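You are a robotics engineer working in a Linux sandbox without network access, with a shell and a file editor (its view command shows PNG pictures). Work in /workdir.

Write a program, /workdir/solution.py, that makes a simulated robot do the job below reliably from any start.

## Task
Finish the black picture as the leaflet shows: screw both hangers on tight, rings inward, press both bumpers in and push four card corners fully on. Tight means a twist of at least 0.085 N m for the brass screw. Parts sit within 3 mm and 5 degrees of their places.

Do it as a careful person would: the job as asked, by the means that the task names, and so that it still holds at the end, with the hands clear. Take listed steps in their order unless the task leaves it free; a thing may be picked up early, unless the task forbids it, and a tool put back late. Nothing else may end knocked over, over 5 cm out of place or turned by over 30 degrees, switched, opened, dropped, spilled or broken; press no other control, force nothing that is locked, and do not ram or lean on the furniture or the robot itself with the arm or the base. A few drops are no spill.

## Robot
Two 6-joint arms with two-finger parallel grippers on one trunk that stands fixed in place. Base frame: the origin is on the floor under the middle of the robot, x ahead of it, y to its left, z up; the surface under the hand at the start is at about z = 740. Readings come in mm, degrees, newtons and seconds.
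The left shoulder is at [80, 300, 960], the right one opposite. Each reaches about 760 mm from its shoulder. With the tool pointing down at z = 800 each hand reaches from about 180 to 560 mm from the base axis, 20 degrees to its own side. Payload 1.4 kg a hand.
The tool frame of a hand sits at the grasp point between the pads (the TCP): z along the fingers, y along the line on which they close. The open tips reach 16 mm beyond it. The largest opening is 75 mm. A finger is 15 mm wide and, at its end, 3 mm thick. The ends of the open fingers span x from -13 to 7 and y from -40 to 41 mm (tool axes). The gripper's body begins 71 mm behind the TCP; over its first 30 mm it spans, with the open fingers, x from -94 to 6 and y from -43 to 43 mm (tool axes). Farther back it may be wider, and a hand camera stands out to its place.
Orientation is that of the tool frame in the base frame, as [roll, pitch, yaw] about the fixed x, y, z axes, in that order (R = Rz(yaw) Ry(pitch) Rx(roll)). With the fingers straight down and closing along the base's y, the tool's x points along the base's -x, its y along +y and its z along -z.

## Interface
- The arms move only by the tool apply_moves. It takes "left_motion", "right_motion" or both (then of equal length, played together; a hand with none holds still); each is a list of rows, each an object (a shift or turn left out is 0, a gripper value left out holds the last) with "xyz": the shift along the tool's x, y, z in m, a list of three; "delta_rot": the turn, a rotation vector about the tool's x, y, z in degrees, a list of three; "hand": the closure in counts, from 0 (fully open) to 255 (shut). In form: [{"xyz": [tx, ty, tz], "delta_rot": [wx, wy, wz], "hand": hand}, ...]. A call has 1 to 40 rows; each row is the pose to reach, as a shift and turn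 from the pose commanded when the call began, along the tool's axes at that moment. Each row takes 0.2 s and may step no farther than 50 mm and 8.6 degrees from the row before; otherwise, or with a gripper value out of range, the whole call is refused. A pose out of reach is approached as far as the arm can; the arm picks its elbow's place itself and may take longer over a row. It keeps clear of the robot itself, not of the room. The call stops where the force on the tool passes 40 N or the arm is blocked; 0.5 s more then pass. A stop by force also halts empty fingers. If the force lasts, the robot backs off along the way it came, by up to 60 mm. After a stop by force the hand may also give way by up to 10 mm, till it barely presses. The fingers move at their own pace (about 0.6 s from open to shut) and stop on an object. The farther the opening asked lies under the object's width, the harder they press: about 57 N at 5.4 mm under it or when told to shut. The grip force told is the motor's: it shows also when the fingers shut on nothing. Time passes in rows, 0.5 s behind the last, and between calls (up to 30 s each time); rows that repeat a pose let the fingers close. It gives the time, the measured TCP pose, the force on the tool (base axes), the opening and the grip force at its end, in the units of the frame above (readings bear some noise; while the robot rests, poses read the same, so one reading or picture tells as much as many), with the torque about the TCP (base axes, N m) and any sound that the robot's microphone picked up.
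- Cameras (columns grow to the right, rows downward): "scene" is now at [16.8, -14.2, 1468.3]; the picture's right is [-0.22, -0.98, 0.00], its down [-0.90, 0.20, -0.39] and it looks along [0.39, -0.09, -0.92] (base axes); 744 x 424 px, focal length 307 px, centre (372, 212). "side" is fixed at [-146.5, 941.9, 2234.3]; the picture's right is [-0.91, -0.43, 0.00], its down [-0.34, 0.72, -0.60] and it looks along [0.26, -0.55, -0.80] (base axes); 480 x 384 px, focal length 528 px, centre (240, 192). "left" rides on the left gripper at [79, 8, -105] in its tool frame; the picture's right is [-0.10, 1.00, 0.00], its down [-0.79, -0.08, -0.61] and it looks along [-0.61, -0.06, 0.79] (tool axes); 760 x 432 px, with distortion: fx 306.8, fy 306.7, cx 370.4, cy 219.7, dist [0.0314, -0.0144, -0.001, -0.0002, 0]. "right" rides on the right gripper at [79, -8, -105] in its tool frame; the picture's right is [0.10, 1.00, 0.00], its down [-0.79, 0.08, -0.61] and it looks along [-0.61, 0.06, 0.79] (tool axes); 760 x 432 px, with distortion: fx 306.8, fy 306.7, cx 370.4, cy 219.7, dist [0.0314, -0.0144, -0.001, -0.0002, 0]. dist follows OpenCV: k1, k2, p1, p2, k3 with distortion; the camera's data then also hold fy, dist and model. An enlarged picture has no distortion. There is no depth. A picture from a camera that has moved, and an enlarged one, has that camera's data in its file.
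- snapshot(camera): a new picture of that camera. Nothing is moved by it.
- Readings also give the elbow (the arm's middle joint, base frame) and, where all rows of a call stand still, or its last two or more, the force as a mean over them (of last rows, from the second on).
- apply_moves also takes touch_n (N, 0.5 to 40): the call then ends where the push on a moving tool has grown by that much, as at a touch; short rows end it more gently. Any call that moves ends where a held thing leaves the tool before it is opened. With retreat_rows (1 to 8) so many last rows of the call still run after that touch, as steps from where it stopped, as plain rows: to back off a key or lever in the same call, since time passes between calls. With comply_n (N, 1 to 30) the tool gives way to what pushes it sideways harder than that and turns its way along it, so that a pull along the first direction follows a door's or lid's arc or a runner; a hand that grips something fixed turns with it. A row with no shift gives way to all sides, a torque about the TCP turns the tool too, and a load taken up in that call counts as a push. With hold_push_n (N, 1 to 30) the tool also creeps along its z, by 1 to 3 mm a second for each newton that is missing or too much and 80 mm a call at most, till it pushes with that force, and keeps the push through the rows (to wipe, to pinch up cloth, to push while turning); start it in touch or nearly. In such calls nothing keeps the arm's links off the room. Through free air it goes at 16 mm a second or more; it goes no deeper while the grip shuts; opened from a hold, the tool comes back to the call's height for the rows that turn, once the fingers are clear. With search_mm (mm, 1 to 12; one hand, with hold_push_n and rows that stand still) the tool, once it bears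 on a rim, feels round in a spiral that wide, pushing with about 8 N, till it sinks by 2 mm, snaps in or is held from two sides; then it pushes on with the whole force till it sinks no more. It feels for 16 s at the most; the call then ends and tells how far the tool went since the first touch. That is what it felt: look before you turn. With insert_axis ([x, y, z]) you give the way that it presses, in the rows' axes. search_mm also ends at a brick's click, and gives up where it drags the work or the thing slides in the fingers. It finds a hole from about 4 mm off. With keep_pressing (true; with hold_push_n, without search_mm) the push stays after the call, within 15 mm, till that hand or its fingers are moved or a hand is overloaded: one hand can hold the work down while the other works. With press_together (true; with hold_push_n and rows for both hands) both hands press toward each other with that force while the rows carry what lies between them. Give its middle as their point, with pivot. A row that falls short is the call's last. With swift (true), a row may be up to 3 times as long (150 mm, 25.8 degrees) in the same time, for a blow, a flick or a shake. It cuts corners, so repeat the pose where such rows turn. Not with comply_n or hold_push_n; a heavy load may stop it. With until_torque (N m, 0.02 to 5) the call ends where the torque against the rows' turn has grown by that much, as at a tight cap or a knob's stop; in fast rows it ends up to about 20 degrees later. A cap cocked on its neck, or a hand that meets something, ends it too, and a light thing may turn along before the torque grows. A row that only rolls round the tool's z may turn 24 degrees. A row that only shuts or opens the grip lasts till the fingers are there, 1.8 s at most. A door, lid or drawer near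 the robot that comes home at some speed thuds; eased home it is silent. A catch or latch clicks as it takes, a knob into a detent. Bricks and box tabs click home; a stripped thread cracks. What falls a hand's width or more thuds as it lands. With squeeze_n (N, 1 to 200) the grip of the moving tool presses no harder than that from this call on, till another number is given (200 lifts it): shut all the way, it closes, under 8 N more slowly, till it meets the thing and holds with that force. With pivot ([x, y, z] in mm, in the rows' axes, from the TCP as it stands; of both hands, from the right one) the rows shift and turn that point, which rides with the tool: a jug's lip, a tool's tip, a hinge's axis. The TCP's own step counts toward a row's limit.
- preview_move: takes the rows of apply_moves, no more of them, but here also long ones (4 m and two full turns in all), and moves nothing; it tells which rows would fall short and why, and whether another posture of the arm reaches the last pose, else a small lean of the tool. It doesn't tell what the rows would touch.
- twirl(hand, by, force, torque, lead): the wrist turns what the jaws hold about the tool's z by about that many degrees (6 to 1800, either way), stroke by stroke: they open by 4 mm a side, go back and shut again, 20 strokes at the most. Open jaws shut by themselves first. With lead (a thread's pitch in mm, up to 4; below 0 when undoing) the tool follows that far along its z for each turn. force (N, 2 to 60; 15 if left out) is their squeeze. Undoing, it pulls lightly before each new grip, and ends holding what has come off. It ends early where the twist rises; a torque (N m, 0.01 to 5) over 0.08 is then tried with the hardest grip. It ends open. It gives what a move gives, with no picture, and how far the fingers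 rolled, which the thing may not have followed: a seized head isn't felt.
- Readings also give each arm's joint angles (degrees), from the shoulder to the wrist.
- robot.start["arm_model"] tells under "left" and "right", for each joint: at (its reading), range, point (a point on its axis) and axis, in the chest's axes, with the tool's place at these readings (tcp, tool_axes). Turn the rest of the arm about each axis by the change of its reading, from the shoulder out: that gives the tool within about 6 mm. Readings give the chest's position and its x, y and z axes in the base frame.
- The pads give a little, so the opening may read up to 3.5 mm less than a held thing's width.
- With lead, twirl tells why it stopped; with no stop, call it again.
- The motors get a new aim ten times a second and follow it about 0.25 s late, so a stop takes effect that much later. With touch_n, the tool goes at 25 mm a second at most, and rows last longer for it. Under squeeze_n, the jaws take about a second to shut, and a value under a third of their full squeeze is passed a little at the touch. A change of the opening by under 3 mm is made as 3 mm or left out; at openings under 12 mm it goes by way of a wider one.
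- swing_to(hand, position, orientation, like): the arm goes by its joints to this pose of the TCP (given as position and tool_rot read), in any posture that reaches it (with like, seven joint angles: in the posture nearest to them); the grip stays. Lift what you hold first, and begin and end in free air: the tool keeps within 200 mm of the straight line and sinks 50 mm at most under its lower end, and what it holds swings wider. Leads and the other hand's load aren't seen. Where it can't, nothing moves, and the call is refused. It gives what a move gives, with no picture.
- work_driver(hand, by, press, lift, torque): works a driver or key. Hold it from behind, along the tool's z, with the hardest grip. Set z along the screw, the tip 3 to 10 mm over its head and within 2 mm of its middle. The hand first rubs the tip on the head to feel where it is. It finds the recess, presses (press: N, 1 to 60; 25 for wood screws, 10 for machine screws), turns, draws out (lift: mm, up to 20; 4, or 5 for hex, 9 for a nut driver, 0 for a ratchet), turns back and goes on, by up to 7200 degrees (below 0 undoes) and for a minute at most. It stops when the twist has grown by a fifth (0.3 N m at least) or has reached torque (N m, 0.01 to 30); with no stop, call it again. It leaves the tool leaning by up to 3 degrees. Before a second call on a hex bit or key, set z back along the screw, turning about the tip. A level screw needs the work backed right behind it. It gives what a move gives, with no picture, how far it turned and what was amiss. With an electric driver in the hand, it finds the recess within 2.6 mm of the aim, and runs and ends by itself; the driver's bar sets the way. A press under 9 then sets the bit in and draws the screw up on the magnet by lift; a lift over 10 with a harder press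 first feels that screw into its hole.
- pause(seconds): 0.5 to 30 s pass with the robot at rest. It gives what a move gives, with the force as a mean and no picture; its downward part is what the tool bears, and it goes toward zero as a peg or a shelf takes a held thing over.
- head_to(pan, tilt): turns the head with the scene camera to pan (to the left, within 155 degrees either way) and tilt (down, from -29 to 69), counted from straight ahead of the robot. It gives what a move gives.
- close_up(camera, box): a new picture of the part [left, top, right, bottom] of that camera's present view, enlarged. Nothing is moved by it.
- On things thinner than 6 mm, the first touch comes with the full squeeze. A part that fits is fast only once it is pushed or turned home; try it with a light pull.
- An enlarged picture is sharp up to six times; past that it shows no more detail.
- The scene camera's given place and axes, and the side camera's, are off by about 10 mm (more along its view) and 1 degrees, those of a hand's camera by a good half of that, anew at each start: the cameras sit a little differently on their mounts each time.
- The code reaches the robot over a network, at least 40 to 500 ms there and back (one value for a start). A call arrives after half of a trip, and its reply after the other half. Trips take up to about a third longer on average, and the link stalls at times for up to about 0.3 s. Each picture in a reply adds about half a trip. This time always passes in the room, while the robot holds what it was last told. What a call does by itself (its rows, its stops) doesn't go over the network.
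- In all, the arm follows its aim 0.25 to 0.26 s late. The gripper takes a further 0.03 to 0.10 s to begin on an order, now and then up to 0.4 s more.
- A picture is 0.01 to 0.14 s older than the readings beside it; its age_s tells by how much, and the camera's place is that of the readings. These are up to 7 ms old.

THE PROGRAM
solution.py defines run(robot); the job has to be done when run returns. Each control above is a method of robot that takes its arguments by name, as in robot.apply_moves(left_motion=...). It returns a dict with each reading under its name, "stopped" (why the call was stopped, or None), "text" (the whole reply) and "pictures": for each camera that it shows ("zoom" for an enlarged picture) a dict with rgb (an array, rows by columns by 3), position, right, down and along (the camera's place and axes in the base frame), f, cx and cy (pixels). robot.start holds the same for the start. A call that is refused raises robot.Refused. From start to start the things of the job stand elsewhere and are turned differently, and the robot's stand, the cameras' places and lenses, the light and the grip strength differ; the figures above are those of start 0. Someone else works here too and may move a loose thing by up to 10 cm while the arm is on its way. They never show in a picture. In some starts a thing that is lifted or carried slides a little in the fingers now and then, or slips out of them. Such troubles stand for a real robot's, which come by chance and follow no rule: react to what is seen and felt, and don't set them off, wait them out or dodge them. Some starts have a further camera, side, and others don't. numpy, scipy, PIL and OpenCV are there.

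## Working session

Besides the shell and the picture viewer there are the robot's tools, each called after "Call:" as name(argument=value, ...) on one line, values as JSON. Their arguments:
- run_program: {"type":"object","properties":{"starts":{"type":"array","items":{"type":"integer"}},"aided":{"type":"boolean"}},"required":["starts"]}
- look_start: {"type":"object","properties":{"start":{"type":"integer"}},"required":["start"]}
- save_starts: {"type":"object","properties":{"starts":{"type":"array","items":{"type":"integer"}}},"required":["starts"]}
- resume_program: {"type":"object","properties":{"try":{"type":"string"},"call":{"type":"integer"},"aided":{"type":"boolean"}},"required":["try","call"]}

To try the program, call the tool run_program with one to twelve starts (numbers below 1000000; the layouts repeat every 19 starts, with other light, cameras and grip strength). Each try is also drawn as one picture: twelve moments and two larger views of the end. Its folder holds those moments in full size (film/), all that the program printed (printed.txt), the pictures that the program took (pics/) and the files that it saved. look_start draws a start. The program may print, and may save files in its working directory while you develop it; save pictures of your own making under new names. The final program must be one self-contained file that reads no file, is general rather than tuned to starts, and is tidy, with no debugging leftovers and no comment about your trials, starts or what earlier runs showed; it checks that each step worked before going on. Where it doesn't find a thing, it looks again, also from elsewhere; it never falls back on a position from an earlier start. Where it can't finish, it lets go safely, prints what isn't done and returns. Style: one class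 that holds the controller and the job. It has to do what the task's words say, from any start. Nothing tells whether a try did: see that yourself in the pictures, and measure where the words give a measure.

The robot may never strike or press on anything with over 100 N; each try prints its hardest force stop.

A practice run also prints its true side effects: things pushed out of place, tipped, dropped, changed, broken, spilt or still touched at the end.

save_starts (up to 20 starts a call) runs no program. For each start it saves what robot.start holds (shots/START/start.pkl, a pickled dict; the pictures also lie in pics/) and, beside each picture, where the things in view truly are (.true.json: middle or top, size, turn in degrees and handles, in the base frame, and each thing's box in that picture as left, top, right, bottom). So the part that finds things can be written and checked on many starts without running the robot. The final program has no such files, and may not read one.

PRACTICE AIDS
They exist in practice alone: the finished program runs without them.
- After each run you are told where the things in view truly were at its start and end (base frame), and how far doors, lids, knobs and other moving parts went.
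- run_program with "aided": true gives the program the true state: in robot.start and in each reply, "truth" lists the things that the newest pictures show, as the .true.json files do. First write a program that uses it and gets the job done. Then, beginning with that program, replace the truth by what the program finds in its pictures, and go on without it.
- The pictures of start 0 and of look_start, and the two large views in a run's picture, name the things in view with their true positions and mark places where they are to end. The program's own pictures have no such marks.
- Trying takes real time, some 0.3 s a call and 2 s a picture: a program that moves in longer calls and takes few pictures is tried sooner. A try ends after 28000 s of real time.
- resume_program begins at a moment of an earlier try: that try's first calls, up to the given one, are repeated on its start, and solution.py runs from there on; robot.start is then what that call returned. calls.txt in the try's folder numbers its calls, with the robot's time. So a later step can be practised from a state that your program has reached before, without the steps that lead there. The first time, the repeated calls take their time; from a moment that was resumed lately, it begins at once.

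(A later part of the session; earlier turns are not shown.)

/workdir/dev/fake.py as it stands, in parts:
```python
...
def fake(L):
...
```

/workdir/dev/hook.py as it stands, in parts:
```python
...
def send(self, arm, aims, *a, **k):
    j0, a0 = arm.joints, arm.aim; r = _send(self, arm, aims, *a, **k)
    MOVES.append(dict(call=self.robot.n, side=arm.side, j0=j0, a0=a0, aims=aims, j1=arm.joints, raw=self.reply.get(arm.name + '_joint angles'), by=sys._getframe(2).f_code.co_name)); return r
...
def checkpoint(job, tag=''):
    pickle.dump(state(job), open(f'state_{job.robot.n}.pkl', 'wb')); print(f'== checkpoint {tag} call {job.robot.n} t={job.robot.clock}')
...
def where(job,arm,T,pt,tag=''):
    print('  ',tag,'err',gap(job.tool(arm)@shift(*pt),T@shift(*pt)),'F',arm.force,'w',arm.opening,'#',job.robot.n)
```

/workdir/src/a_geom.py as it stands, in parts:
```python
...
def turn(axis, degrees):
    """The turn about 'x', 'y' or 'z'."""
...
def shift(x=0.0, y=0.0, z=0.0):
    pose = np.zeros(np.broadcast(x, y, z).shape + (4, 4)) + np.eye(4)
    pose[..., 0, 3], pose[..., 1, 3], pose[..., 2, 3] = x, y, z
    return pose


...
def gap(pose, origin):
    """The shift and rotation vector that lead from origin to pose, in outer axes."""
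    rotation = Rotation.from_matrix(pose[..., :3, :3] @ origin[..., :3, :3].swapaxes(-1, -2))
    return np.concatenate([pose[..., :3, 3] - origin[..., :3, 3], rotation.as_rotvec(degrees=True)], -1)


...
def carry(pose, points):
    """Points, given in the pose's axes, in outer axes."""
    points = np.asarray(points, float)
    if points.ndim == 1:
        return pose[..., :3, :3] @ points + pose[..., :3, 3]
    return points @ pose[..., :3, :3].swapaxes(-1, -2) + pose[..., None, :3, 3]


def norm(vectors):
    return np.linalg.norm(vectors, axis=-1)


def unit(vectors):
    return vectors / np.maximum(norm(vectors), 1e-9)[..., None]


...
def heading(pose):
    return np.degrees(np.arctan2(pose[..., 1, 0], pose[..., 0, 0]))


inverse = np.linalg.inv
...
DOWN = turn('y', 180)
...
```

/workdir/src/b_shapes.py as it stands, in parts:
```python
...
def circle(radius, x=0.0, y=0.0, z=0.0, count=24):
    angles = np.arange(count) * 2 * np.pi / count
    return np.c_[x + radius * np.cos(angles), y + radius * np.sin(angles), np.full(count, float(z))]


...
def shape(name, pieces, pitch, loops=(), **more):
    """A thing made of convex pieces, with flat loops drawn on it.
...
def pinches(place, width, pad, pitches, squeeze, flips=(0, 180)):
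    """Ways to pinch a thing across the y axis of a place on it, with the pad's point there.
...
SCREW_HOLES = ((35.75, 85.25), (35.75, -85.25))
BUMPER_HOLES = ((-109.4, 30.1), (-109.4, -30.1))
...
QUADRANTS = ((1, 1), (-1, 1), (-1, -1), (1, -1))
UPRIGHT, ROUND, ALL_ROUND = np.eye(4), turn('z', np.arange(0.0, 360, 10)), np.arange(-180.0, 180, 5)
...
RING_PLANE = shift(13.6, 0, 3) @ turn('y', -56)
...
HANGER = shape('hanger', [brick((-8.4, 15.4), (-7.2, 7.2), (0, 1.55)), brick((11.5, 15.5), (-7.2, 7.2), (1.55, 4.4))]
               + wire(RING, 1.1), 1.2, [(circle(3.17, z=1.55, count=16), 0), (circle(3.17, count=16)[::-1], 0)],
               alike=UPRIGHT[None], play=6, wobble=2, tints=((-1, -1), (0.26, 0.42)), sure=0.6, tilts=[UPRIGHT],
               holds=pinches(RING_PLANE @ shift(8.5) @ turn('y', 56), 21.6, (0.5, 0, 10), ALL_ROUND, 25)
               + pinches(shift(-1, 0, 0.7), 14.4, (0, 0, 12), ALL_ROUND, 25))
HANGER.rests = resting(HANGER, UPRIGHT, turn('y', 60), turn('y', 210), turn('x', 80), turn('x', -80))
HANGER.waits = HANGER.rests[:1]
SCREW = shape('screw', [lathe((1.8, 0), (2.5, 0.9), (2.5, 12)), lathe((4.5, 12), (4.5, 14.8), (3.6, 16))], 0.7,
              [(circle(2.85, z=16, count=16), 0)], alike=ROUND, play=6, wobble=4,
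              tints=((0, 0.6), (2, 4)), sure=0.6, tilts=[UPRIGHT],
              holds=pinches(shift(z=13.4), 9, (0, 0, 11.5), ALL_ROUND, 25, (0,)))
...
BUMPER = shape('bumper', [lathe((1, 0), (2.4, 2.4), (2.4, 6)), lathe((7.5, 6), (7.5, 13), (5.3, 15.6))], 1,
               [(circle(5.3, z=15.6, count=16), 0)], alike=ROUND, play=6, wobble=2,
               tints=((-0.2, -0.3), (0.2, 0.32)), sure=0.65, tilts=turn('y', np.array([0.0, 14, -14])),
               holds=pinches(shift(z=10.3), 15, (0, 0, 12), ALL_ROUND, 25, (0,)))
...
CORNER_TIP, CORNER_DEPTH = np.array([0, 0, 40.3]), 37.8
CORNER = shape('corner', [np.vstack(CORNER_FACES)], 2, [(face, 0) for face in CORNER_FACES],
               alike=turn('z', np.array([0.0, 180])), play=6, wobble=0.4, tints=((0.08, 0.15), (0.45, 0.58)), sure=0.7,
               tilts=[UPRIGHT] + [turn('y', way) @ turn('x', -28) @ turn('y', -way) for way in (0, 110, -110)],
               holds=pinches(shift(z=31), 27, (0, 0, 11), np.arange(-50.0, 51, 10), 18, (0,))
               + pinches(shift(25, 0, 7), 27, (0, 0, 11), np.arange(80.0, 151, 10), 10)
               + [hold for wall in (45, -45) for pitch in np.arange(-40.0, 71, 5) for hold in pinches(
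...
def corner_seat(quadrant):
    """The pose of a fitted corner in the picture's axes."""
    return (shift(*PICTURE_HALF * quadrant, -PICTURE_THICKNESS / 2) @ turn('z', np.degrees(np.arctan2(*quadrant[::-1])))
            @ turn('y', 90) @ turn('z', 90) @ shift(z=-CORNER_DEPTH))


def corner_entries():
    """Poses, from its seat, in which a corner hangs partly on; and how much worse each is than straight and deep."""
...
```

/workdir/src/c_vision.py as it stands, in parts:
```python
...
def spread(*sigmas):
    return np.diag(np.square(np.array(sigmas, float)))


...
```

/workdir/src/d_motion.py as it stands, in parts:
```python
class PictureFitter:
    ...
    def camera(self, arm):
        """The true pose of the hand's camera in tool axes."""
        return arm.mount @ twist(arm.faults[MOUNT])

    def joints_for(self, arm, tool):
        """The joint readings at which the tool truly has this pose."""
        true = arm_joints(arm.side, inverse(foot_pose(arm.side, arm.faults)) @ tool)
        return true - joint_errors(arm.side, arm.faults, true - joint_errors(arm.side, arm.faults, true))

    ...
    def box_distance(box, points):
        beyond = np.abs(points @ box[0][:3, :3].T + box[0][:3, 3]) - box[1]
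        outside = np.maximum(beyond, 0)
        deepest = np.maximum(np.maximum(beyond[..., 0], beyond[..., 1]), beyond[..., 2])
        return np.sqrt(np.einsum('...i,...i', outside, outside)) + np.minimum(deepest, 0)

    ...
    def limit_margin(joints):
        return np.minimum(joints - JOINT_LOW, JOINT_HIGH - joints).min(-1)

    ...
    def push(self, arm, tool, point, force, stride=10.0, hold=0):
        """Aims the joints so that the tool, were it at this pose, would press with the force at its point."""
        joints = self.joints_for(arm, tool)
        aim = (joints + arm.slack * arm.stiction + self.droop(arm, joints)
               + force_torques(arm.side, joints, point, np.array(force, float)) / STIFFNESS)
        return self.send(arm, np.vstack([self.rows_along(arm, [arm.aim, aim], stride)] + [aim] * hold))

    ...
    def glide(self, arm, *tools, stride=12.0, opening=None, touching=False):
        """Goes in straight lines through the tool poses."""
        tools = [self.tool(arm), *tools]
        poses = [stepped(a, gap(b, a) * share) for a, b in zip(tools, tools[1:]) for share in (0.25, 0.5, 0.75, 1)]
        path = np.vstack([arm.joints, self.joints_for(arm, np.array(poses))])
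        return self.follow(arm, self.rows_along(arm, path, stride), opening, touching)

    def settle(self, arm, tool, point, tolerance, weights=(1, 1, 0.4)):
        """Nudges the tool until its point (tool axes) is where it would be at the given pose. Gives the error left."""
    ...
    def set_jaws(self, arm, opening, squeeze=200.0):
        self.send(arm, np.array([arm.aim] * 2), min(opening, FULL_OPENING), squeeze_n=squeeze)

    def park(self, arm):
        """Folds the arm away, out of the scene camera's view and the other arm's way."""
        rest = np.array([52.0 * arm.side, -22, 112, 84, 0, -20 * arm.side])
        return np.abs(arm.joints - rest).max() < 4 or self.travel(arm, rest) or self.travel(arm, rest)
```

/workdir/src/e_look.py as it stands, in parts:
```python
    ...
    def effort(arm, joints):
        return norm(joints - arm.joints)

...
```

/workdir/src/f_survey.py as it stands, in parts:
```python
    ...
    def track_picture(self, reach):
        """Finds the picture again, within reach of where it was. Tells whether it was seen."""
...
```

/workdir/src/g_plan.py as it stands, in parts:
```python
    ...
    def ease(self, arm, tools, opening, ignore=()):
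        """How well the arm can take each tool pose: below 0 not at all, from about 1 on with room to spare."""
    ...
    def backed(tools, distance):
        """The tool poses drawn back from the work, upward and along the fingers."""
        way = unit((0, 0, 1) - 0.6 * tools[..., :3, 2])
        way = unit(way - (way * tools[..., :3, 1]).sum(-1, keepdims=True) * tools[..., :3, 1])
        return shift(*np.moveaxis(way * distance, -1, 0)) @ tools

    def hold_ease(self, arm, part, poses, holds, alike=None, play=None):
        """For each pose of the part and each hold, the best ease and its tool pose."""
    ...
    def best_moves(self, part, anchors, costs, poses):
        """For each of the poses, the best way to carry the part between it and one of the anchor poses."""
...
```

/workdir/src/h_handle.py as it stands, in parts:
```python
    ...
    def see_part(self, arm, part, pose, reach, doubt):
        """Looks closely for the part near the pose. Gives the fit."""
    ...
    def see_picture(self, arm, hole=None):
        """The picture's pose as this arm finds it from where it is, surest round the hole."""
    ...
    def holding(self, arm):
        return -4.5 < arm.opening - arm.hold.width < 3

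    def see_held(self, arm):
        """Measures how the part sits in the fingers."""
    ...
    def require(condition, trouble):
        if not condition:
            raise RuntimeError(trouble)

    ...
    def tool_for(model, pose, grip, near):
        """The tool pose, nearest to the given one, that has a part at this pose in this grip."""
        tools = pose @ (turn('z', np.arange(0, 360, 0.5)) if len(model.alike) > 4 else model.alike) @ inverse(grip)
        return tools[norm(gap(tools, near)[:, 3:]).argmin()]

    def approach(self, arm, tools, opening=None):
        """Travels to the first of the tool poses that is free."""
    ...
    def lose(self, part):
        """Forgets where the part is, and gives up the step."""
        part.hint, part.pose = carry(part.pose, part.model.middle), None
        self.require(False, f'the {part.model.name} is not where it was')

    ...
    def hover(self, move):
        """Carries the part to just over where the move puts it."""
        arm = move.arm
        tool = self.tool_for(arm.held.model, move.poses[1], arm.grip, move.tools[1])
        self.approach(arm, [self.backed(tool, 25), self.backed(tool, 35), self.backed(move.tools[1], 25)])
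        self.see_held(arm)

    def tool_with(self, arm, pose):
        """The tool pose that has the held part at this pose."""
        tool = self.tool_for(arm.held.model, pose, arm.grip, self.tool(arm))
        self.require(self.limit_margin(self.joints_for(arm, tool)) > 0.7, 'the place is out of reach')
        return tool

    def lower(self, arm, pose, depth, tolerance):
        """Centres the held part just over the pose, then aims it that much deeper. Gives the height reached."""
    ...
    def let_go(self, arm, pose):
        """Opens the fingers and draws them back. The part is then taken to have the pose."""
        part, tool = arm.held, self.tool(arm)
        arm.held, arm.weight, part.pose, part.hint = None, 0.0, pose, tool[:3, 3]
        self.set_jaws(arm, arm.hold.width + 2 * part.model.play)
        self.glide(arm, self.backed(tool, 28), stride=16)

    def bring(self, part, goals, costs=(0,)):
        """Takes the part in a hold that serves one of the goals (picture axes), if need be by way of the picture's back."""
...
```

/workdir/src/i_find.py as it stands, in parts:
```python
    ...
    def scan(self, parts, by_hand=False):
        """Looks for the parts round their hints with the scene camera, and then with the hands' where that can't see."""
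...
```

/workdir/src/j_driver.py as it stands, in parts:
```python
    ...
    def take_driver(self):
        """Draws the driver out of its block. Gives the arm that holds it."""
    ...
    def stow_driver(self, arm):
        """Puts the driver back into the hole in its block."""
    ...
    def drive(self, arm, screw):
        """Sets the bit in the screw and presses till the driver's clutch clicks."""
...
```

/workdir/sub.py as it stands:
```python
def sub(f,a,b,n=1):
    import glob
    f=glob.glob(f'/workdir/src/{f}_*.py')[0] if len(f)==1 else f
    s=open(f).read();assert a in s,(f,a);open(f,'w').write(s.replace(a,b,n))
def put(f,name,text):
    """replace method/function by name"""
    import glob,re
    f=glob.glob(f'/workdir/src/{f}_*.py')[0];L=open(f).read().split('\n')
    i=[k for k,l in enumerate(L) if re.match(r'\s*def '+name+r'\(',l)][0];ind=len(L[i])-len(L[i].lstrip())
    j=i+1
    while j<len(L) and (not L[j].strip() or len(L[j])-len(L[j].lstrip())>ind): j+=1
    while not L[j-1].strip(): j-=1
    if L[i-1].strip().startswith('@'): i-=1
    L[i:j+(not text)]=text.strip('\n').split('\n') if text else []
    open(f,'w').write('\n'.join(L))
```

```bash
            row = ('upper ' if seat[0, 3] > 0 else 'lower ') * (model is CORNER)
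            self.parts.append(Record(name=f'{row}{"left" if seat[1, 3] > 0 else "right"} {model.name}', model=model, seat=seat,
                                     pose=None, hint=self.boards[model is CORNER][:3, 3], setbacks=0, relays=0, tight=False))
        for hanger, screw in zip(self.parts[:2], self.parts[2:4]):
            screw.hanger = hanger
        return self.parts[:2], self.parts[2:4], self.parts[4:6], self.parts[6:]
''')
sub('d',"        self.picture = None\n","        self.upset = False\n        self.picture = None\n")
E
cat >> dev/hook.py <<'E'
NAMES={v.name:k for k,v in KINDS.items()}
MID={'corner':(0,0,3.5),'hanger':(10,0,11.3),'screw':(0,0,8),'bumper':(0,0,7.8)}
def frame_of(job):
    t=[t for t in job.robot.things if 'black picture' in t['name']]
    if t: job.F=shift(*t[0]['centre'][:2],824)@turn('z',(t[0]['yaw']+45)%90-45)
    return getattr(job,'F',None)
def true_offset(job,part):
    if not job.robot.things: return
    F=frame_of(job);goal=carry(part.seat,MID[part.model.name]);T=[t for t in job.robot.things if t['name']==NAMES[part.model.name]]
    if T and F is not None:
        t=min(T,key=lambda t:norm(carry(inverse(F),t['centre'])-goal));print('      TRUE',carry(inverse(F),t['centre'])-goal,'yaw',t['yaw'],'tilt',t['tilt'])
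def truth(job,*names):
    F=frame_of(job)
    for t in job.robot.things:
        if F is not None and any(n in t['name'] for n in names) and norm(t['centre'][:2]-F[:2,3])<190: print('      TRUTH',t['name'][-12:],carry(inverse(F),t.get('pivot',t['centre'])),t.get('yaw'),t.get('tilt'),t.get('now',''),t.get('axis',''))
def where(job,arm,T,pt,tag=''):
    print('  ',tag,'err',gap(job.tool(arm)@shift(*pt),T@shift(*pt)),'F',arm.force,'w',arm.opening,'#',job.robot.n)
E
cat > dev/t38.py <<'E'
exec(open('/workdir/dev/fake.py').read())
EN,EC=corner_entries()
class Done(Exception): pass
def stop(self,arm,tools,opening=None): raise Done
for L in map(int,sys.argv[1:]):
    job=fake(L);old=job.parts;job.parts=[];job.list_parts();job.robot.clock=0;s=f'{L} {FRAMES[L]}';t=time.time()
    for p in job.parts:
        q=[q for q in old if q.model is p.model]
        if q: p.pose=q[0].pose;old=[o for o in old if o is not q[0]]
    for p in job.parts:
        if p.pose is None: continue
        G=job.picture@p.seat;c=p.model is CORNER;s+=f' | {p.model.name[0]}'
        for k in range(4):
            try: mv=job.choose_move(p,*((G@EN,EC) if c else ([shift(z=2*(p.model is BUMPER))@G],[0])))
            except RuntimeError: s+=' STUCK';break
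            s+=f' {mv.arm.name[0]}{mv.merit:.1f}'
            if mv.rest is None: break
            p.pose=mv.rest;p.relays+=1
        else: s+=' LOOP'
        if c or p.model is BUMPER:
            p.pose=mv.poses[1];job.approach=stop.__get__(job);import io;so=sys.stdout;sys.stdout=o=io.StringIO()
            try: (job.push_corner if c else job.fit_bumper)(p)
            except Done: s+=' P'+','.join(x.replace('.0','')[:4] for x in o.getvalue().split('#')[0].split()[3+c:])
            except RuntimeError: s+=' NOPUSH'
            finally: sys.stdout=so
        p.pose=G
    print(s,f'({time.time()-t:.0f}s)')
E
(python3 dev/t38.py 0 1 2 3 4 5 6 7 8 9 2>&1 | tail -12 & python3 dev/t38.py 10 11 12 13 14 15 16 17 18 2>&1 | tail -12; wait)
```

```text
Traceback (most recent call last):
  File "/workdir/dev/t38.py", line 6, in <module>
    job=fake(L);old=job.parts;job.parts=[];job.list_parts();job.robot.clock=0;s=f'{L} {FRAMES[L]}';t=time.time()
                                           ^^^^^^^^^^^^^^
AttributeError: 'PictureFitter' object has no attribute 'list_parts'. Did you mean: 'mask_parts'?
Traceback (most recent call last):
  File "/workdir/dev/t38.py", line 6, in <module>
    job=fake(L);old=job.parts;job.parts=[];job.list_parts();job.robot.clock=0;s=f'{L} {FRAMES[L]}';t=time.time()
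                                           ^^^^^^^^^^^^^^
AttributeError: 'PictureFitter' object has no attribute 'list_parts'. Did you mean: 'mask_parts'?Traceback (most recent call last):
  File "<stdin>", line 314, in <module>
  File "<string>", line 4, in sub
AssertionError: ('/workdir/src/d_motion.py', 'ARM_SCATTER = ')
```

```bash
cd /workdir; D=$(ls -dt /tmp/bash_jobs.$UID/*/ | head -3); for d in $D; do ls -la $d; done; grep -rl "def list_parts" /tmp 2>/dev/null | head; grep -n "ARM_SCATTER =\|^class" src/*.py
```

```text
total 16
drwx------ 2 agent agent 4096 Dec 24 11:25 .
drwx------ 3 agent agent 4096 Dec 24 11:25 ..
-rw-r--r-- 1 agent agent    5 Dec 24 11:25 pid
-rw-r--r-- 1 agent agent    0 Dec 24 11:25 stderr
-rw-r--r-- 1 agent agent    0 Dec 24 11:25 stdout
-rw-r--r-- 1 agent agent  311 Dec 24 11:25 waiter
src/c_vision.py:263:ARM_SCATTER = spread(0.35, 0.35, 0.3, 0.12, 0.12, 0.15)
src/d_motion.py:1:class PictureFitter:
```

```bash
cd /workdir && sed -i 's/s=open(f).read();assert a in s,(f,a);open/s=open(f).read();a in s or print("!!! NOT FOUND",f,a[:70]);open/' sub.py && cat > src/k_job.py <<'E'
    # ------------------------------------------------------------ the steps of the job

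    def offset(self, part):
        """The shift and turn of the part from its seat, in the picture's axes."""
        gaps = gap(inverse(self.picture) @ part.pose @ part.model.alike, part.seat)
        return gaps[norm(gaps[:, 3:]).argmin()] * (1, 1, 1, 1, 1, part.model.alike is not ROUND)

    def sits(self, part, distance, angle):
        return part.pose is not None and norm(self.offset(part)[:3]) < distance and norm(self.offset(part)[3:]) < angle

    def measure(self, arm, part, picture, reach=4, doubt=ON_LEVEL):
        """Places a part on the picture anew; picture is the picture's pose as this arm finds it."""
        fit = self.see_part(arm, part, picture @ inverse(self.picture) @ part.pose, reach, doubt)
        if fit.score < 0.45:
            self.lose(part)
        part.pose = self.picture @ inverse(picture) @ fit.pose
        print('   OFFSET', part.name, self.offset(part)); true_offset(self, part)  # DEV

    def lay_hanger(self, hanger):
        move = self.bring(hanger, [hanger.seat])
        arm = move.arm
        self.hover(move)
        picture = self.see_picture(arm, hanger.seat[:2, 3])
        sight = (picture @ hanger.seat - self.tool(arm) @ self.camera(arm))[:3, 3]
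        height = self.lower(arm, picture @ hanger.seat, 1.8, 0.8)
        picture = shift(*sight / sight[2] * np.clip(height, -1.5, 1.5) / 2) @ picture
        tool = shift(z=height / 2 - 0.2) @ self.tool_with(arm, picture @ hanger.seat)
        n = self.robot.n  # DEV
        error = self.settle(arm, tool, arm.grip[:3, 3], 0.4, (1, 1, 0.2))
        print('   slid', round(error, 2), self.robot.n - n); true_offset(self, hanger)  # DEV
        self.let_go(arm, self.picture @ hanger.seat)
        self.measure(arm, hanger, picture)

    def stir(self, arm, radius):
        """Takes the aim once round a small circle, so that a tip that bears on a rim slips in."""
        tool = self.tool(arm)
        ring = self.joints_for(arm, shift(*circle(radius, count=6).T) @ tool) - self.joints_for(arm, tool)
        self.send(arm, arm.aim + np.vstack([ring, ring[0], np.zeros(6)]))

    def stand_screw(self, screw, hanger):
        """Stands the screw in its hole, through the hanger."""
        move = self.bring(screw, [screw.seat])
        arm = move.arm
        self.hover(move)
        picture, eyelet = self.see_picture(arm), inverse(self.picture) @ hanger.pose
        self.measure(arm, hanger, picture)
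        drift = (hanger.pose - self.picture @ eyelet)[:3, 3]
        self.require(norm(drift) < 2.5, 'the hanger has moved')
        picture, hanger.pose = shift(*0.8 * drift) @ picture, shift(*-0.8 * drift) @ hanger.pose
        for _ in range(4):
            self.lower(arm, picture @ shift(*screw.seat[:2, 3] + 0.6 * self.offset(hanger)[:2], 1.5), 4.5, 0.4)
            true_offset(self, screw)  # DEV
            self.stir(arm, 1.5)
            self.see_held(arm)
            screw.pose = self.picture @ inverse(picture) @ self.tool(arm) @ arm.grip
            sight = unit((self.tool(arm) @ (arm.grip - self.camera(arm)))[:3, 3])
            miss = self.picture[:3, :3] @ self.offset(screw)[:3]
            print('   tried', miss, norm(np.cross(miss, sight))); true_offset(self, screw)  # DEV
            if miss[2] < 1.8 and norm(np.cross(miss, sight)) < 1.3:
                break
            self.glide(arm, shift(z=12) @ self.tool(arm))
            self.measure(arm, hanger, picture)
        self.let_go(arm, self.picture @ screw.seat)
        self.measure(arm, hanger, picture)
        self.measure(arm, screw, picture, 4, spread(1, 1, 0.1, 4, 4, 1))

    def square_hanger(self, hanger):
        """Turns the hanger straight on its screw by pinching its ring where that should be."""
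        move = self.best_moves(hanger, [self.picture @ hanger.seat], [0], [self.picture @ hanger.seat])[0]
        self.require(move.merit > 0, "the hanger's ring is out of reach")
        arm, tool = move.arm, move.tools[0]
        print('square', hanger.name, arm.name, move.hold.width, move.hold.pitch, round(move.merit, 2), '#', self.robot.n, self.robot.clock)  # DEV
        self.approach(arm, [self.backed(tool, 25), self.backed(tool, 35)], 40)
        picture, before = self.see_picture(arm), hanger.pose
        self.measure(arm, hanger, picture)
        drift = (hanger.pose - before)[:3, 3]
        picture = shift(*0.7 * drift) @ picture
        turned = picture @ hanger.seat @ turn('z', self.offset(hanger)[5]) @ inverse(move.hold.grip)
        tool = picture @ hanger.seat @ inverse(move.hold.grip)
        self.glide(arm, self.backed(turned, 22), self.backed(turned, 2), tool, opening=34)
        self.settle(arm, tool, (0, 0, 10), 0.4, (0.4, 1, 0.4))
        self.set_jaws(arm, 0, 8)
        true_offset(self, hanger)  # DEV
        self.set_jaws(arm, 34)
        self.glide(arm, self.backed(tool, 25), stride=16)
        hanger.pose = self.picture @ hanger.seat
        self.measure(arm, hanger, picture)

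    def mount_hanger(self, screw):
        """Gets the hanger straight on its place with the screw standing in it."""
        hanger = screw.hanger
        for _ in range(6):
            if self.sits(screw, 2.5, 20) and self.sits(hanger, 2.5, 180):
                if self.sits(hanger, 2.5, 2.5):
                    return
                self.square_hanger(hanger)
            elif self.sits(hanger, 1.3, 15):
                self.stand_screw(screw, hanger)
            else:
                self.lay_hanger(hanger)
        self.require(False, 'the hanger does not stay in place')

    def tighten(self, screw):
        holders = [arm for arm in self.arms if arm.held is self.driver]
        self.drive(holders[0] if holders else self.take_driver(), screw)

    def best_tool(self, tools, costs, ignore=()):
        """The arm and the index of the way, a row of tool poses, that suits shut fingers best."""
        eases = [self.ease(arm, tools.reshape(-1, 4, 4), 0, ignore).reshape(tools.shape[:2]).min(1) for arm in self.arms]
        side, index = np.unravel_index(np.argmax(np.array(eases) * (1 - costs)), np.shape(eases))
        self.require(eases[side][index] > 0, 'the fingers cannot get there')
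        return self.arms[side], index

    def plug_bumper(self, bumper):
        """Puts the bumper's stem into its hole."""
        move = self.bring(bumper, [shift(z=2) @ bumper.seat])
        arm = move.arm
        self.hover(move)
        picture = self.see_picture(arm, bumper.seat[:2, 3])
        for miss in np.vstack([np.zeros((2, 3)), circle(1.8, count=5)]):
            if self.lower(arm, picture @ shift(*miss[:2], 6) @ bumper.seat, 5.5, 0.6) < -2:
                self.let_go(arm, self.picture @ shift(z=2) @ bumper.seat)
                return
            self.see_held(arm)
        self.require(False, "the bumper's stem does not go in")

    def fit_bumper(self, bumper):
        """Plugs the bumper in and presses it with the fingertips till it snaps."""
        if not self.sits(bumper, 4.5, 20):
            self.plug_bumper(bumper)
        yaw, pitch = (grid.ravel() for grid in np.meshgrid(np.arange(0.0, 360, 15), np.arange(-30.0, 31, 6)))
        tip, top = np.array([0, 0, 15.0]), bumper.seat @ shift(z=15.6)
        stances = turn('z', yaw) @ DOWN @ turn('y', pitch) @ shift(*-tip)
        ways = self.picture @ top @ shift(z=np.array([0.0, 25])) @ stances[:, None]
        efforts = np.min([self.effort(arm, self.joints_for(arm, ways[:, 1])) for arm in self.arms], 0)
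        arm, index = self.best_tool(ways, np.abs(pitch) / 60 + efforts / 1000, (bumper.name,))
        print('press', bumper.name, arm.name, yaw[index], pitch[index], '#', self.robot.n, self.robot.clock)  # DEV
        self.approach(arm, [ways[index, 1]], 0)
        picture = self.see_picture(arm)
        self.measure(arm, bumper, picture, 4, spread(1, 1, 1, 3, 3, 1))
        tool = picture @ top @ stances[index]
        self.glide(arm, shift(z=5) @ tool)
        self.settle(arm, shift(z=4) @ tool, tip, 0.9)
        heard = ''
        for force in (8, 16, 22, 27, 31):
            ran = self.push(arm, shift(z=1) @ tool, tip, (0, 0, -force), 4, 1)
            heard += self.reply['text']
            where(self, arm, tool, tip, force); true_offset(self, bumper)  # DEV
            if 'snap' in heard or not ran:
                break
        self.push(arm, shift(z=2) @ tool, tip, (0, 0, 0))
        self.glide(arm, shift(z=25) @ tool)
        bumper.pose = self.picture @ bumper.seat
        self.measure(arm, bumper, picture, 4, spread(0.3, 0.3, 2, 2, 2, 1))
        self.require('snap' in heard or self.sits(bumper, 0.9, 5), 'the bumper did not snap in')

    def hang_corner(self, corner):
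        """Slips the corner partly on: its upper lip first, then the lower one."""
        entries, costs = corner_entries()
        move = self.bring(corner, corner.seat @ entries, costs)
        arm, entry = move.arm, inverse(self.picture) @ move.poses[1]
        depth = carry(inverse(entry) @ corner.seat, (0, 0, CORNER_DEPTH))[2]

        def stage(picture, reach, height, tilt):
            pose = picture @ entry @ shift(0, 11.5 + height, depth - reach) @ turn('x', -tilt) @ shift(y=-11.5)
            return self.tool_for(CORNER, pose, arm.grip, move.tools[1])

        tilt = max((11, 8, 5, 2), key=lambda tilt: min(3, self.limit_margin(self.joints_for(arm, stage(self.picture, -6, 6, tilt)))))
        self.approach(arm, [stage(self.picture, -10, 14, tilt), stage(self.picture, -6, 8, tilt), stage(self.picture, -6, 8, 0)])
        self.see_held(arm)
        picture = self.see_picture(arm)
        lip = carry(inverse(stage(picture, depth, 0, 0)) @ picture @ entry, (0, 11.5, 0))
        self.glide(arm, stage(picture, -4, 3, tilt), stage(picture, 0.25 * tilt, 2.5, tilt), stride=6)
        self.settle(arm, stage(picture, 0.3 * tilt, 2.5, tilt), lip, 0.9, (1, 1, 1))
        self.glide(arm, stage(picture, 0.3 * tilt, -2, tilt), stride=3, touching=True)
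        self.glide(arm, stage(picture, 6, -2, tilt / 2), stage(picture, 11, -1.2, tilt / 5), stride=2, touching=True)
        where(self, arm, stage(picture, 11, -1.2, tilt / 5), lip, f'tilt {tilt} depth {depth:.0f}'); true_offset(self, corner)  # DEV
        self.glide(arm, stage(picture, depth, 0, 0), stride=3, touching=True)
        where(self, arm, stage(picture, depth, 0, 0), lip); true_offset(self, corner)  # DEV
        self.see_held(arm)
        hung = self.picture @ inverse(picture) @ self.tool(arm) @ arm.grip
        if carry(inverse(hung) @ self.picture @ corner.seat, (0, 0, CORNER_DEPTH))[2] < 11:
            self.glide(arm, stage(picture, -8, 0, 0), stage(picture, -8, 12, 0))
            self.require(False, 'the corner does not go on')
        self.let_go(arm, hung)

    def push_corner(self, corner):
        """Pushes the corner home by its tip, with the back of a finger."""
        yaw, lean, pitch, side = (grid.ravel() for grid in np.meshgrid(
            np.arange(-36.0, 37, 12), (4.0, 15, 26), np.arange(-75.0, 76, 15), (1, -1)))
        pads = np.c_[np.zeros(len(side)), 2.3 * side, np.full(len(side), 12.5)]
        stances = (turn('y', yaw) @ turn('x', 90 + lean) @ turn('z', 90 + 90 * side) @ turn('y', pitch) @ shift(*-pads.T))
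        home = corner.seat @ shift(*CORNER_TIP)

        def stops():
            start = carry(inverse(self.picture @ home) @ corner.pose, CORNER_TIP) * (1, 0, 1)
            return shift(*np.array([start + (0, 32, 8), start + (0, 0, 7), start * 0.5, (0, 0, 0)]).T)

        costs = np.abs(yaw) / 120 + np.abs(lean - 15) / 80 + np.abs(pitch) / 400 + 0.1 * corner.setbacks * self.random.random(len(yaw))
        ways = self.picture @ home @ stops() @ stances[:, None]
        arm, index = self.best_tool(shift(*(self.picture @ home)[:3, 2] * 3) @ ways, costs, (corner.name,))
        print('push', corner.name, arm.name, yaw[index], lean[index], pitch[index], '#', self.robot.n, self.robot.clock)  # DEV
        self.approach(arm, [shift(z=15) @ ways[index, 0], ways[index, 0]], 0)
        picture = self.see_picture(arm)
        self.measure(arm, corner, picture, 10, spread(4, 4, 1, 2, 2, 8))
        way = picture @ home @ stops() @ stances[index]
        self.glide(arm, *way[:2])
        self.glide(arm, *way[2:], stride=3, touching=True)
        where(self, arm, way[-1], pads[index]); true_offset(self, corner)  # DEV
        for force in (2.5, 5):
            self.push(arm, way[-1], pads[index], -force * (picture @ home)[:3, 2], 3)
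            where(self, arm, way[-1], pads[index], force); true_offset(self, corner)  # DEV
        self.glide(arm, picture @ home @ shift(z=8) @ stances[index], shift(z=15) @ way[0])
        corner.pose = self.picture @ corner.seat
        self.measure(arm, corner, self.see_picture(arm), 8, spread(4, 4, 0.3, 1, 1, 8))

    def fit_corner(self, corner):
        for _ in range(5):
            if self.sits(corner, 1.8, 3):
                return
            self.track_picture(5)
            if self.sits(corner, 38, 40) and abs(self.offset(corner)[2]) < 8:
                self.push_corner(corner)
            else:
                self.hang_corner(corner)
        self.require(False, 'the corner does not go home')

E
cat > src/l_whole.py <<'E'
    # ------------------------------------------------------------ the whole job

    def recover(self):
        """After a step went wrong: puts down what is held, clears the view and finds things again."""
        for arm in self.arms:
            if arm.held and not self.holding(arm):
                arm.held.pose, arm.held.hint, arm.held, arm.weight = None, self.tool(arm)[:3, 3], None, 0.0
                self.set_jaws(arm, arm.hold.width + 12)
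            if arm.held is self.driver:
                self.stow_driver(arm)
            elif arm.held:
                self.approach(arm, [self.backed(arm.source, 25), self.backed(arm.source, 40)])
                self.glide(arm, shift(z=1) @ arm.source, stride=6, touching=True)
                self.let_go(arm, None)
        for arm in self.arms:
            if not self.park(arm):
                self.glide(arm, self.backed(self.tool(arm), 30))
                self.park(arm)
        self.track_picture(5) or self.track_picture(120)
        lost = [part for part in self.parts if part.pose is None]
        for group in ([part for part in lost if (part.model is CORNER) == large] for large in (False, True)):
            if group:
                self.scan(group, by_hand=True)

    def attempt(self, step, part, tries=5):
        """Does the step, over again if it goes wrong. Tells whether it worked."""
        for _ in range(tries):
            try:
                if self.upset or part.pose is None:
                    self.recover()
                self.upset = False
                print('STEP', step.__name__, part.name, '#', self.robot.n, self.robot.clock)  # DEV
                step(part)
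                return True
            except (RuntimeError, self.robot.Refused) as trouble:
                print(f'{part.name}: {trouble}')
                print('TROUBLE'); checkpoint(self)  # DEV
                self.upset = True
                part.setbacks += 1
        return False

    def list_parts(self):
        """The parts that the leaflet asks for, each with its seat in the picture's axes."""
        seats = [(HANGER, shift(*hole) @ turn('z', -90 * np.sign(hole[1]))) for hole in SCREW_HOLES]
        seats += [(SCREW, shift(*hole, -1)) for hole in SCREW_HOLES] + [(BUMPER, shift(*hole, -6)) for hole in BUMPER_HOLES]
        seats += [(CORNER, corner_seat(quadrant)) for quadrant in sorted(QUADRANTS, reverse=True)]
        for model, seat in seats:
            row = ('upper ' if seat[0, 3] > 0 else 'lower ') * (model is CORNER)
            self.parts.append(Record(name=f'{row}{"left" if seat[1, 3] > 0 else "right"} {model.name}', model=model, seat=seat,
                                     pose=None, hint=self.boards[model is CORNER][:3, 3], setbacks=0, relays=0, tight=False))
        for hanger, screw in zip(self.parts[:2], self.parts[2:4]):
            screw.hanger = hanger
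        return self.parts[:2], self.parts[2:4], self.parts[4:6], self.parts[6:]
E
python3 - <<'E'
exec(open('/workdir/sub.py').read())
sub('c',"ARM_SCATTER = ","ON_LEVEL = spread(2, 2, 0.1, 0.3, 0.3, 5)\nARM_SCATTER = ")
sub('d',"        self.picture = None\n","        self.upset = False\n        self.picture = None\n")
E
(python3 dev/t38.py 0 1 2 3 4 5 6 7 8 9 2>&1 | tail -12 & python3 dev/t38.py 10 11 12 13 14 15 16 17 18 2>&1 | tail -12; wait)
```

```text
0 (350, -66) | h r1.1 l1.2 | h r0.8 | s r1.2 | s r1.1 | b r0.4 r0.9 r1.2 Prigh,60,0 | b r0.7 Prigh,45,0 | c l1.1 l1.1 Pleft,0,15,-30 | c l0.3 r1.2 Prigh,0,15,-15 | c l1.1 r1.1 Pleft,0,15,30 | c l1.0 l1.1 Prigh,0,15,30 (12s)
1 (500, -66) | h r1.1 | h STUCK | s r1.1 | s r1.2 | b STUCK Prigh,15,-15,1.11 | c l1.1 l0.8 Pleft,0,15,-45 | c l1.1 r0.8 Prigh,0,15,-60 | c l1.2 l1.1 Pleft,0,15,0 | c l1.2 r1.1 Prigh,0,15,0 (7s)
2 (550, -66) | h r1.1 l1.0 | h STUCK | s r0.7 | s r1.2 | b r1.2 Prigh,135,0 | b r1.1 r1.1 Prigh,120,0 | c l1.1 r1.2 r1.2 r1.2 LOOP NOPUSH | c l1.1 r0.4 Prigh,0,15,-60 | c l1.2 l1.2 Pleft,0,15,0 | c l1.1 r1.2 Prigh,0,15,0 (7s)
3 (550, 34) | h r1.2 l0.9 | h r1.0 r1.0 | s l1.1 | s STUCK | b r0.9 Pleft,240,0 | b r0.4 l1.1 l1.1 Pleft,225,0 | c l1.1 l1.2 l1.2 l1.2 LOOP NOPUSH | c l1.1 l1.2 l1.2 l1.2 LOOP NOPUSH | c l1.1 l1.2 Pleft,0,15,0 | c l1.2 l1.2 Prigh,0,15,0 (13s)
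4 (500, -116) | h r1.1 | h r1.1 | s r1.1 | s r1.2 | b r1.1 Prigh,105,0 | b r1.2 Prigh,75,0 | c l1.1 l0.6 Pleft,12,15,-45 | c r0.9 r0.9 Prigh,0,15,-60 | c l1.2 r1.2 Pleft,0,15,0 | c l1.1 r1.2 Prigh,0,15,0 (5s)
5 (550, -66) | h r1.1 l1.0 | h r1.2 r0.5 | s r0.7 | s r1.2 | b r1.2 Prigh,135,0 | b r1.2 Prigh,120,0 | c l1.1 r1.2 r1.2 r1.2 LOOP NOPUSH | c l0.7 r0.6 Prigh,0,15,-60 | c l1.2 l1.2 Pleft,0,15,0 | c l1.1 r1.2 Prigh,0,15,0 (6s)
6 (350, -116) | h r1.2 | h STUCK | s r1.1 | s r1.2 | b r1.2 Prigh,60,0 | c l1.2 l1.1 Pleft,0,15,-30 | c r0.4 r1.2 Prigh,0,15,-30 | c l1.1 r1.1 Pleft,0,15,30 | c l1.1 r1.1 Prigh,0,15,30 (9s)
7 (500, -16) | h r0.9 | h STUCK | s r1.0 | s r1.2 | b r1.2 Pleft,225,0 | c l1.0 l0.8 Pleft,0,15,-45 | c l0.9 r0.7 Prigh,0,15,-60 | c l1.2 l1.1 Pleft,0,15,0 | c l1.2 r1.1 Prigh,0,15,0 (5s)
8 (450, -166) | h r1.2 | h STUCK | s r1.1 | s r1.2 | b r1.1 r1.2 Prigh,45,0 | b r1.1 Prigh,30,0 | c l1.2 l1.0 Pleft,0,15,-45 | c l1.1 r1.1 Prigh,0,15,-45 | c l1.2 r1.2 Prigh,0,15,0 | c l1.2 r1.2 Prigh,0,15,0 (7s)
9 (500, -66) | h r1.1 l1.1 | h r1.1 | s r1.1 | b r1.2 Prigh,135,0 | b r0.7 Prigh,105,0 | c l1.1 l0.8 Pleft,0,15,-45 | c l1.0 r0.8 Prigh,0,15,-60 | c l1.2 l1.1 Pleft,0,15,0 | c l1.2 r1.1 Prigh,0,15,0 (5s)
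10 (400, -16) | h r1.0 l1.2 | h r0.4 | s r1.2 | s r1.2 | b r1.2 Pleft,30,0 | b r0.4 l0.9 l1.2 Prigh,90,0 | c l1.1 l1.1 Pleft,0,15,-30 | c l1.1 r1.1 Prigh,0,15,-30 | c l1.1 r1.2 Pleft,0,15,0 | c l1.1 r1.1 Prigh,0,15,0 (13s)
11 (400, -66) | h r1.2 | h STUCK | s r1.2 | s r1.1 | b r1.2 Prigh,90,0 | b r1.2 Prigh,45,0 | c l1.2 l1.1 Pleft,0,15,-30 | c l1.1 r1.1 Prigh,0,15,-30 | c l1.1 r1.2 Pleft,0,15,0 | c l1.1 r1.1 Prigh,0,15,0 (8s)
12 (400, -66) | h r1.0 | h r1.1 | s r1.2 | s r1.2 | b r1.2 Prigh,90,0 | b r0.4 l0.9 r1.2 Prigh,45,0 | c l1.1 l1.1 Pleft,0,15,-30 | c l1.1 r1.1 Prigh,0,15,-30 | c l1.1 r1.2 Pleft,0,15,0 | c l1.1 r1.1 Prigh,0,15,0 (11s)
13 (400, -166) | h r1.1 | h STUCK | s r1.2 | s r1.1 | b r0.6 Prigh,45,0 | b r0.6 Prigh,30,0 | c l1.1 l1.1 Pleft,0,15,-45 | c l1.1 r1.2 Prigh,0,15,-30 | c l1.1 r1.2 Prigh,0,15,0 | c l1.2 r1.2 Prigh,0,15,0 (8s)
14 (450, -16) | h r1.2 l1.2 | h r0.3 | s r1.1 | s r1.2 | b r1.2 Pleft,45,0 | b r1.1 r1.2 Prigh,105,0 | c l1.1 l1.0 Pleft,0,15,-45 | c l1.1 r1.1 Prigh,0,15,-45 | c l1.1 l1.1 Pleft,0,15,0 | c l1.1 r1.1 Prigh,0,15,0 (9s)
15 (500, -116) | h r0.6 r1.1 | h r1.0 | s r1.1 | s r1.1 | b r1.2 Prigh,105,0 | b r0.9 Prigh,75,0 | c l1.1 l0.6 Pleft,12,15,-45 | c r0.9 r0.9 Prigh,0,15,-60 | c l1.2 r1.2 Pleft,0,15,0 | c l1.1 r1.2 Prigh,0,15,0 (6s)
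16 (400, -16) | h r1.1 l1.2 | h r1.2 l1.1 | s r1.2 | s r1.2 | b r1.2 Pleft,30,0 | b r0.4 l0.9 l1.2 Prigh,90,0 | c l1.1 l1.1 Pleft,0,15,-30 | c l1.1 r1.1 Prigh,0,15,-30 | c l1.1 r1.2 Pleft,0,15,0 | c l1.1 r1.1 Prigh,0,15,0 (13s)
17 (400, 34) | h r0.8 | h r1.1 r1.2 | s r1.1 | s r1.2 | b r1.2 Pleft,285,0 | b r1.2 Pleft,30,0 | c l1.1 l1.1 Pleft,0,15,-30 | c l1.1 r1.1 Prigh,0,15,-30 | c l1.1 l1.1 Pleft,0,15,0 | c l1.0 l1.2 Prigh,0,15,0 (8s)
18 (350, -66) | h r1.1 | h STUCK | s r1.1 | s r1.2 | c l1.1 l1.1 Pleft,0,15,-30 | c l0.3 r1.2 Prigh,0,15,-15 | c l1.1 r1.1 Pleft,0,15,30 | c l1.0 r1.0 Prigh,0,15,30 (8s)
```

```bash
cd /workdir && python3 - <<'E'
exec(open('/workdir/sub.py').read())
sub('b',"""               + pinches(shift(-1, 0, 0.7), 14.4, (0, 0, 12), ALL_ROUND, 25))""","""               + pinches(shift(-1, 0, 0.7), 14.4, (0, 0, 12), ALL_ROUND, 25)
               + pinches(RING_PLANE @ shift(17.5) @ turn('y', 90) @ turn('z', 90), 2.2, (0, 0, 11), ALL_ROUND[24:49], 25))""")
E
cat > dev/t39.py <<'E'
exec(open('/workdir/dev/fake.py').read());exec(open('/workdir/dev/x.py').read())
for L in range(19):
    job=fake(L);arm=job.arms[0]
    for p in job.parts:
        if p.model is CORNER: continue
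        e,t=job.hold_ease(arm,p,p.pose,p.model.holds);W=np.array([h.width for h in p.model.holds])
        if e[0][W==W[0]].max()<.5:
            mid=carry(p.pose,p.model.middle)
            print(L,p.name,mid.round(),round(heading(p.pose)),{float(w):round(float(e[0][W==w].max()),2) for w in set(W)},'play3',job.hold_ease(arm,p,p.pose,p.model.holds,None,3)[0].max().round(2),{n:int(job.box_distance(b,mid*(1,1,0)+(0,0,p.pose[2,3]+5))) for n,b in job.boxes.items() if 5.1<job.box_distance(b,mid*(1,1,0)+(0,0,p.pose[2,3]+5))<50 },[(q.name,int(norm(carry(q.pose,q.model.middle)-mid))) for q in job.parts if q is not p and norm(carry(q.pose,q.model.middle)-mid)<50])
E
python3 dev/t39.py
```

```text
1 hanger 0 [ 348. -331.  750.] -7 {2.2: -0.21, 21.6: -0.15, 14.4: -0.28} play3 -0.15 {'parts board': 16} []
1 bumper 0 [ 483. -404.  759.] 84 {15.0: -0.16} play3 -0.16 {'table': 16, 'parts board': 5} []
2 hanger 0 [ 379. -379.  750.] 19 {2.2: -0.19, 21.6: -0.55, 14.4: -0.68} play3 1.06 {'parts board': 21} []
3 screw 0 [ 413. -301.  748.] 65 {9.0: -0.18} play3 -0.18 {'table': 5} [('bumper 0', 39)]
6 hanger 0 [ 194. -391.  752.] -180 {2.2: -1.0, 21.6: -0.19, 14.4: 0.03} play3 0.03 {'table': 19, 'parts board': 22} []
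7 hanger 1 [ 518. -379.  761.] -85 {2.2: 1.11, 21.6: -0.42, 14.4: -0.24} play3 1.11 {'table': 15, 'rack': 13, 'block': 27} []
8 hanger 1 [ 407. -505.  761.] -89 {2.2: 1.17, 21.6: -0.27, 14.4: -0.26} play3 1.17 {'table': 15, 'rack': 17} []
11 hanger 0 [ 245. -437.  750.] 1 {2.2: -0.27, 21.6: -0.19, 14.4: -0.17} play3 -0.17 {'parts board': 15} []
13 hanger 1 [ 512. -421.  761.] -16 {2.2: -2.18, 21.6: -0.21, 14.4: -0.51} play3 0.13 {'table': 15, 'block': 34} []
15 hanger 0 [ 345. -470.  752.] 161 {2.2: -1.0, 21.6: -0.93, 14.4: 1.07} play3 1.12 {'table': 19, 'parts board': 21} []
18 hanger 0 [ 201. -423.  752.] 135 {2.2: -1.0, 21.6: -0.19, 14.4: -0.2} play3 -0.19 {'table': 19, 'parts board': 16} []
```

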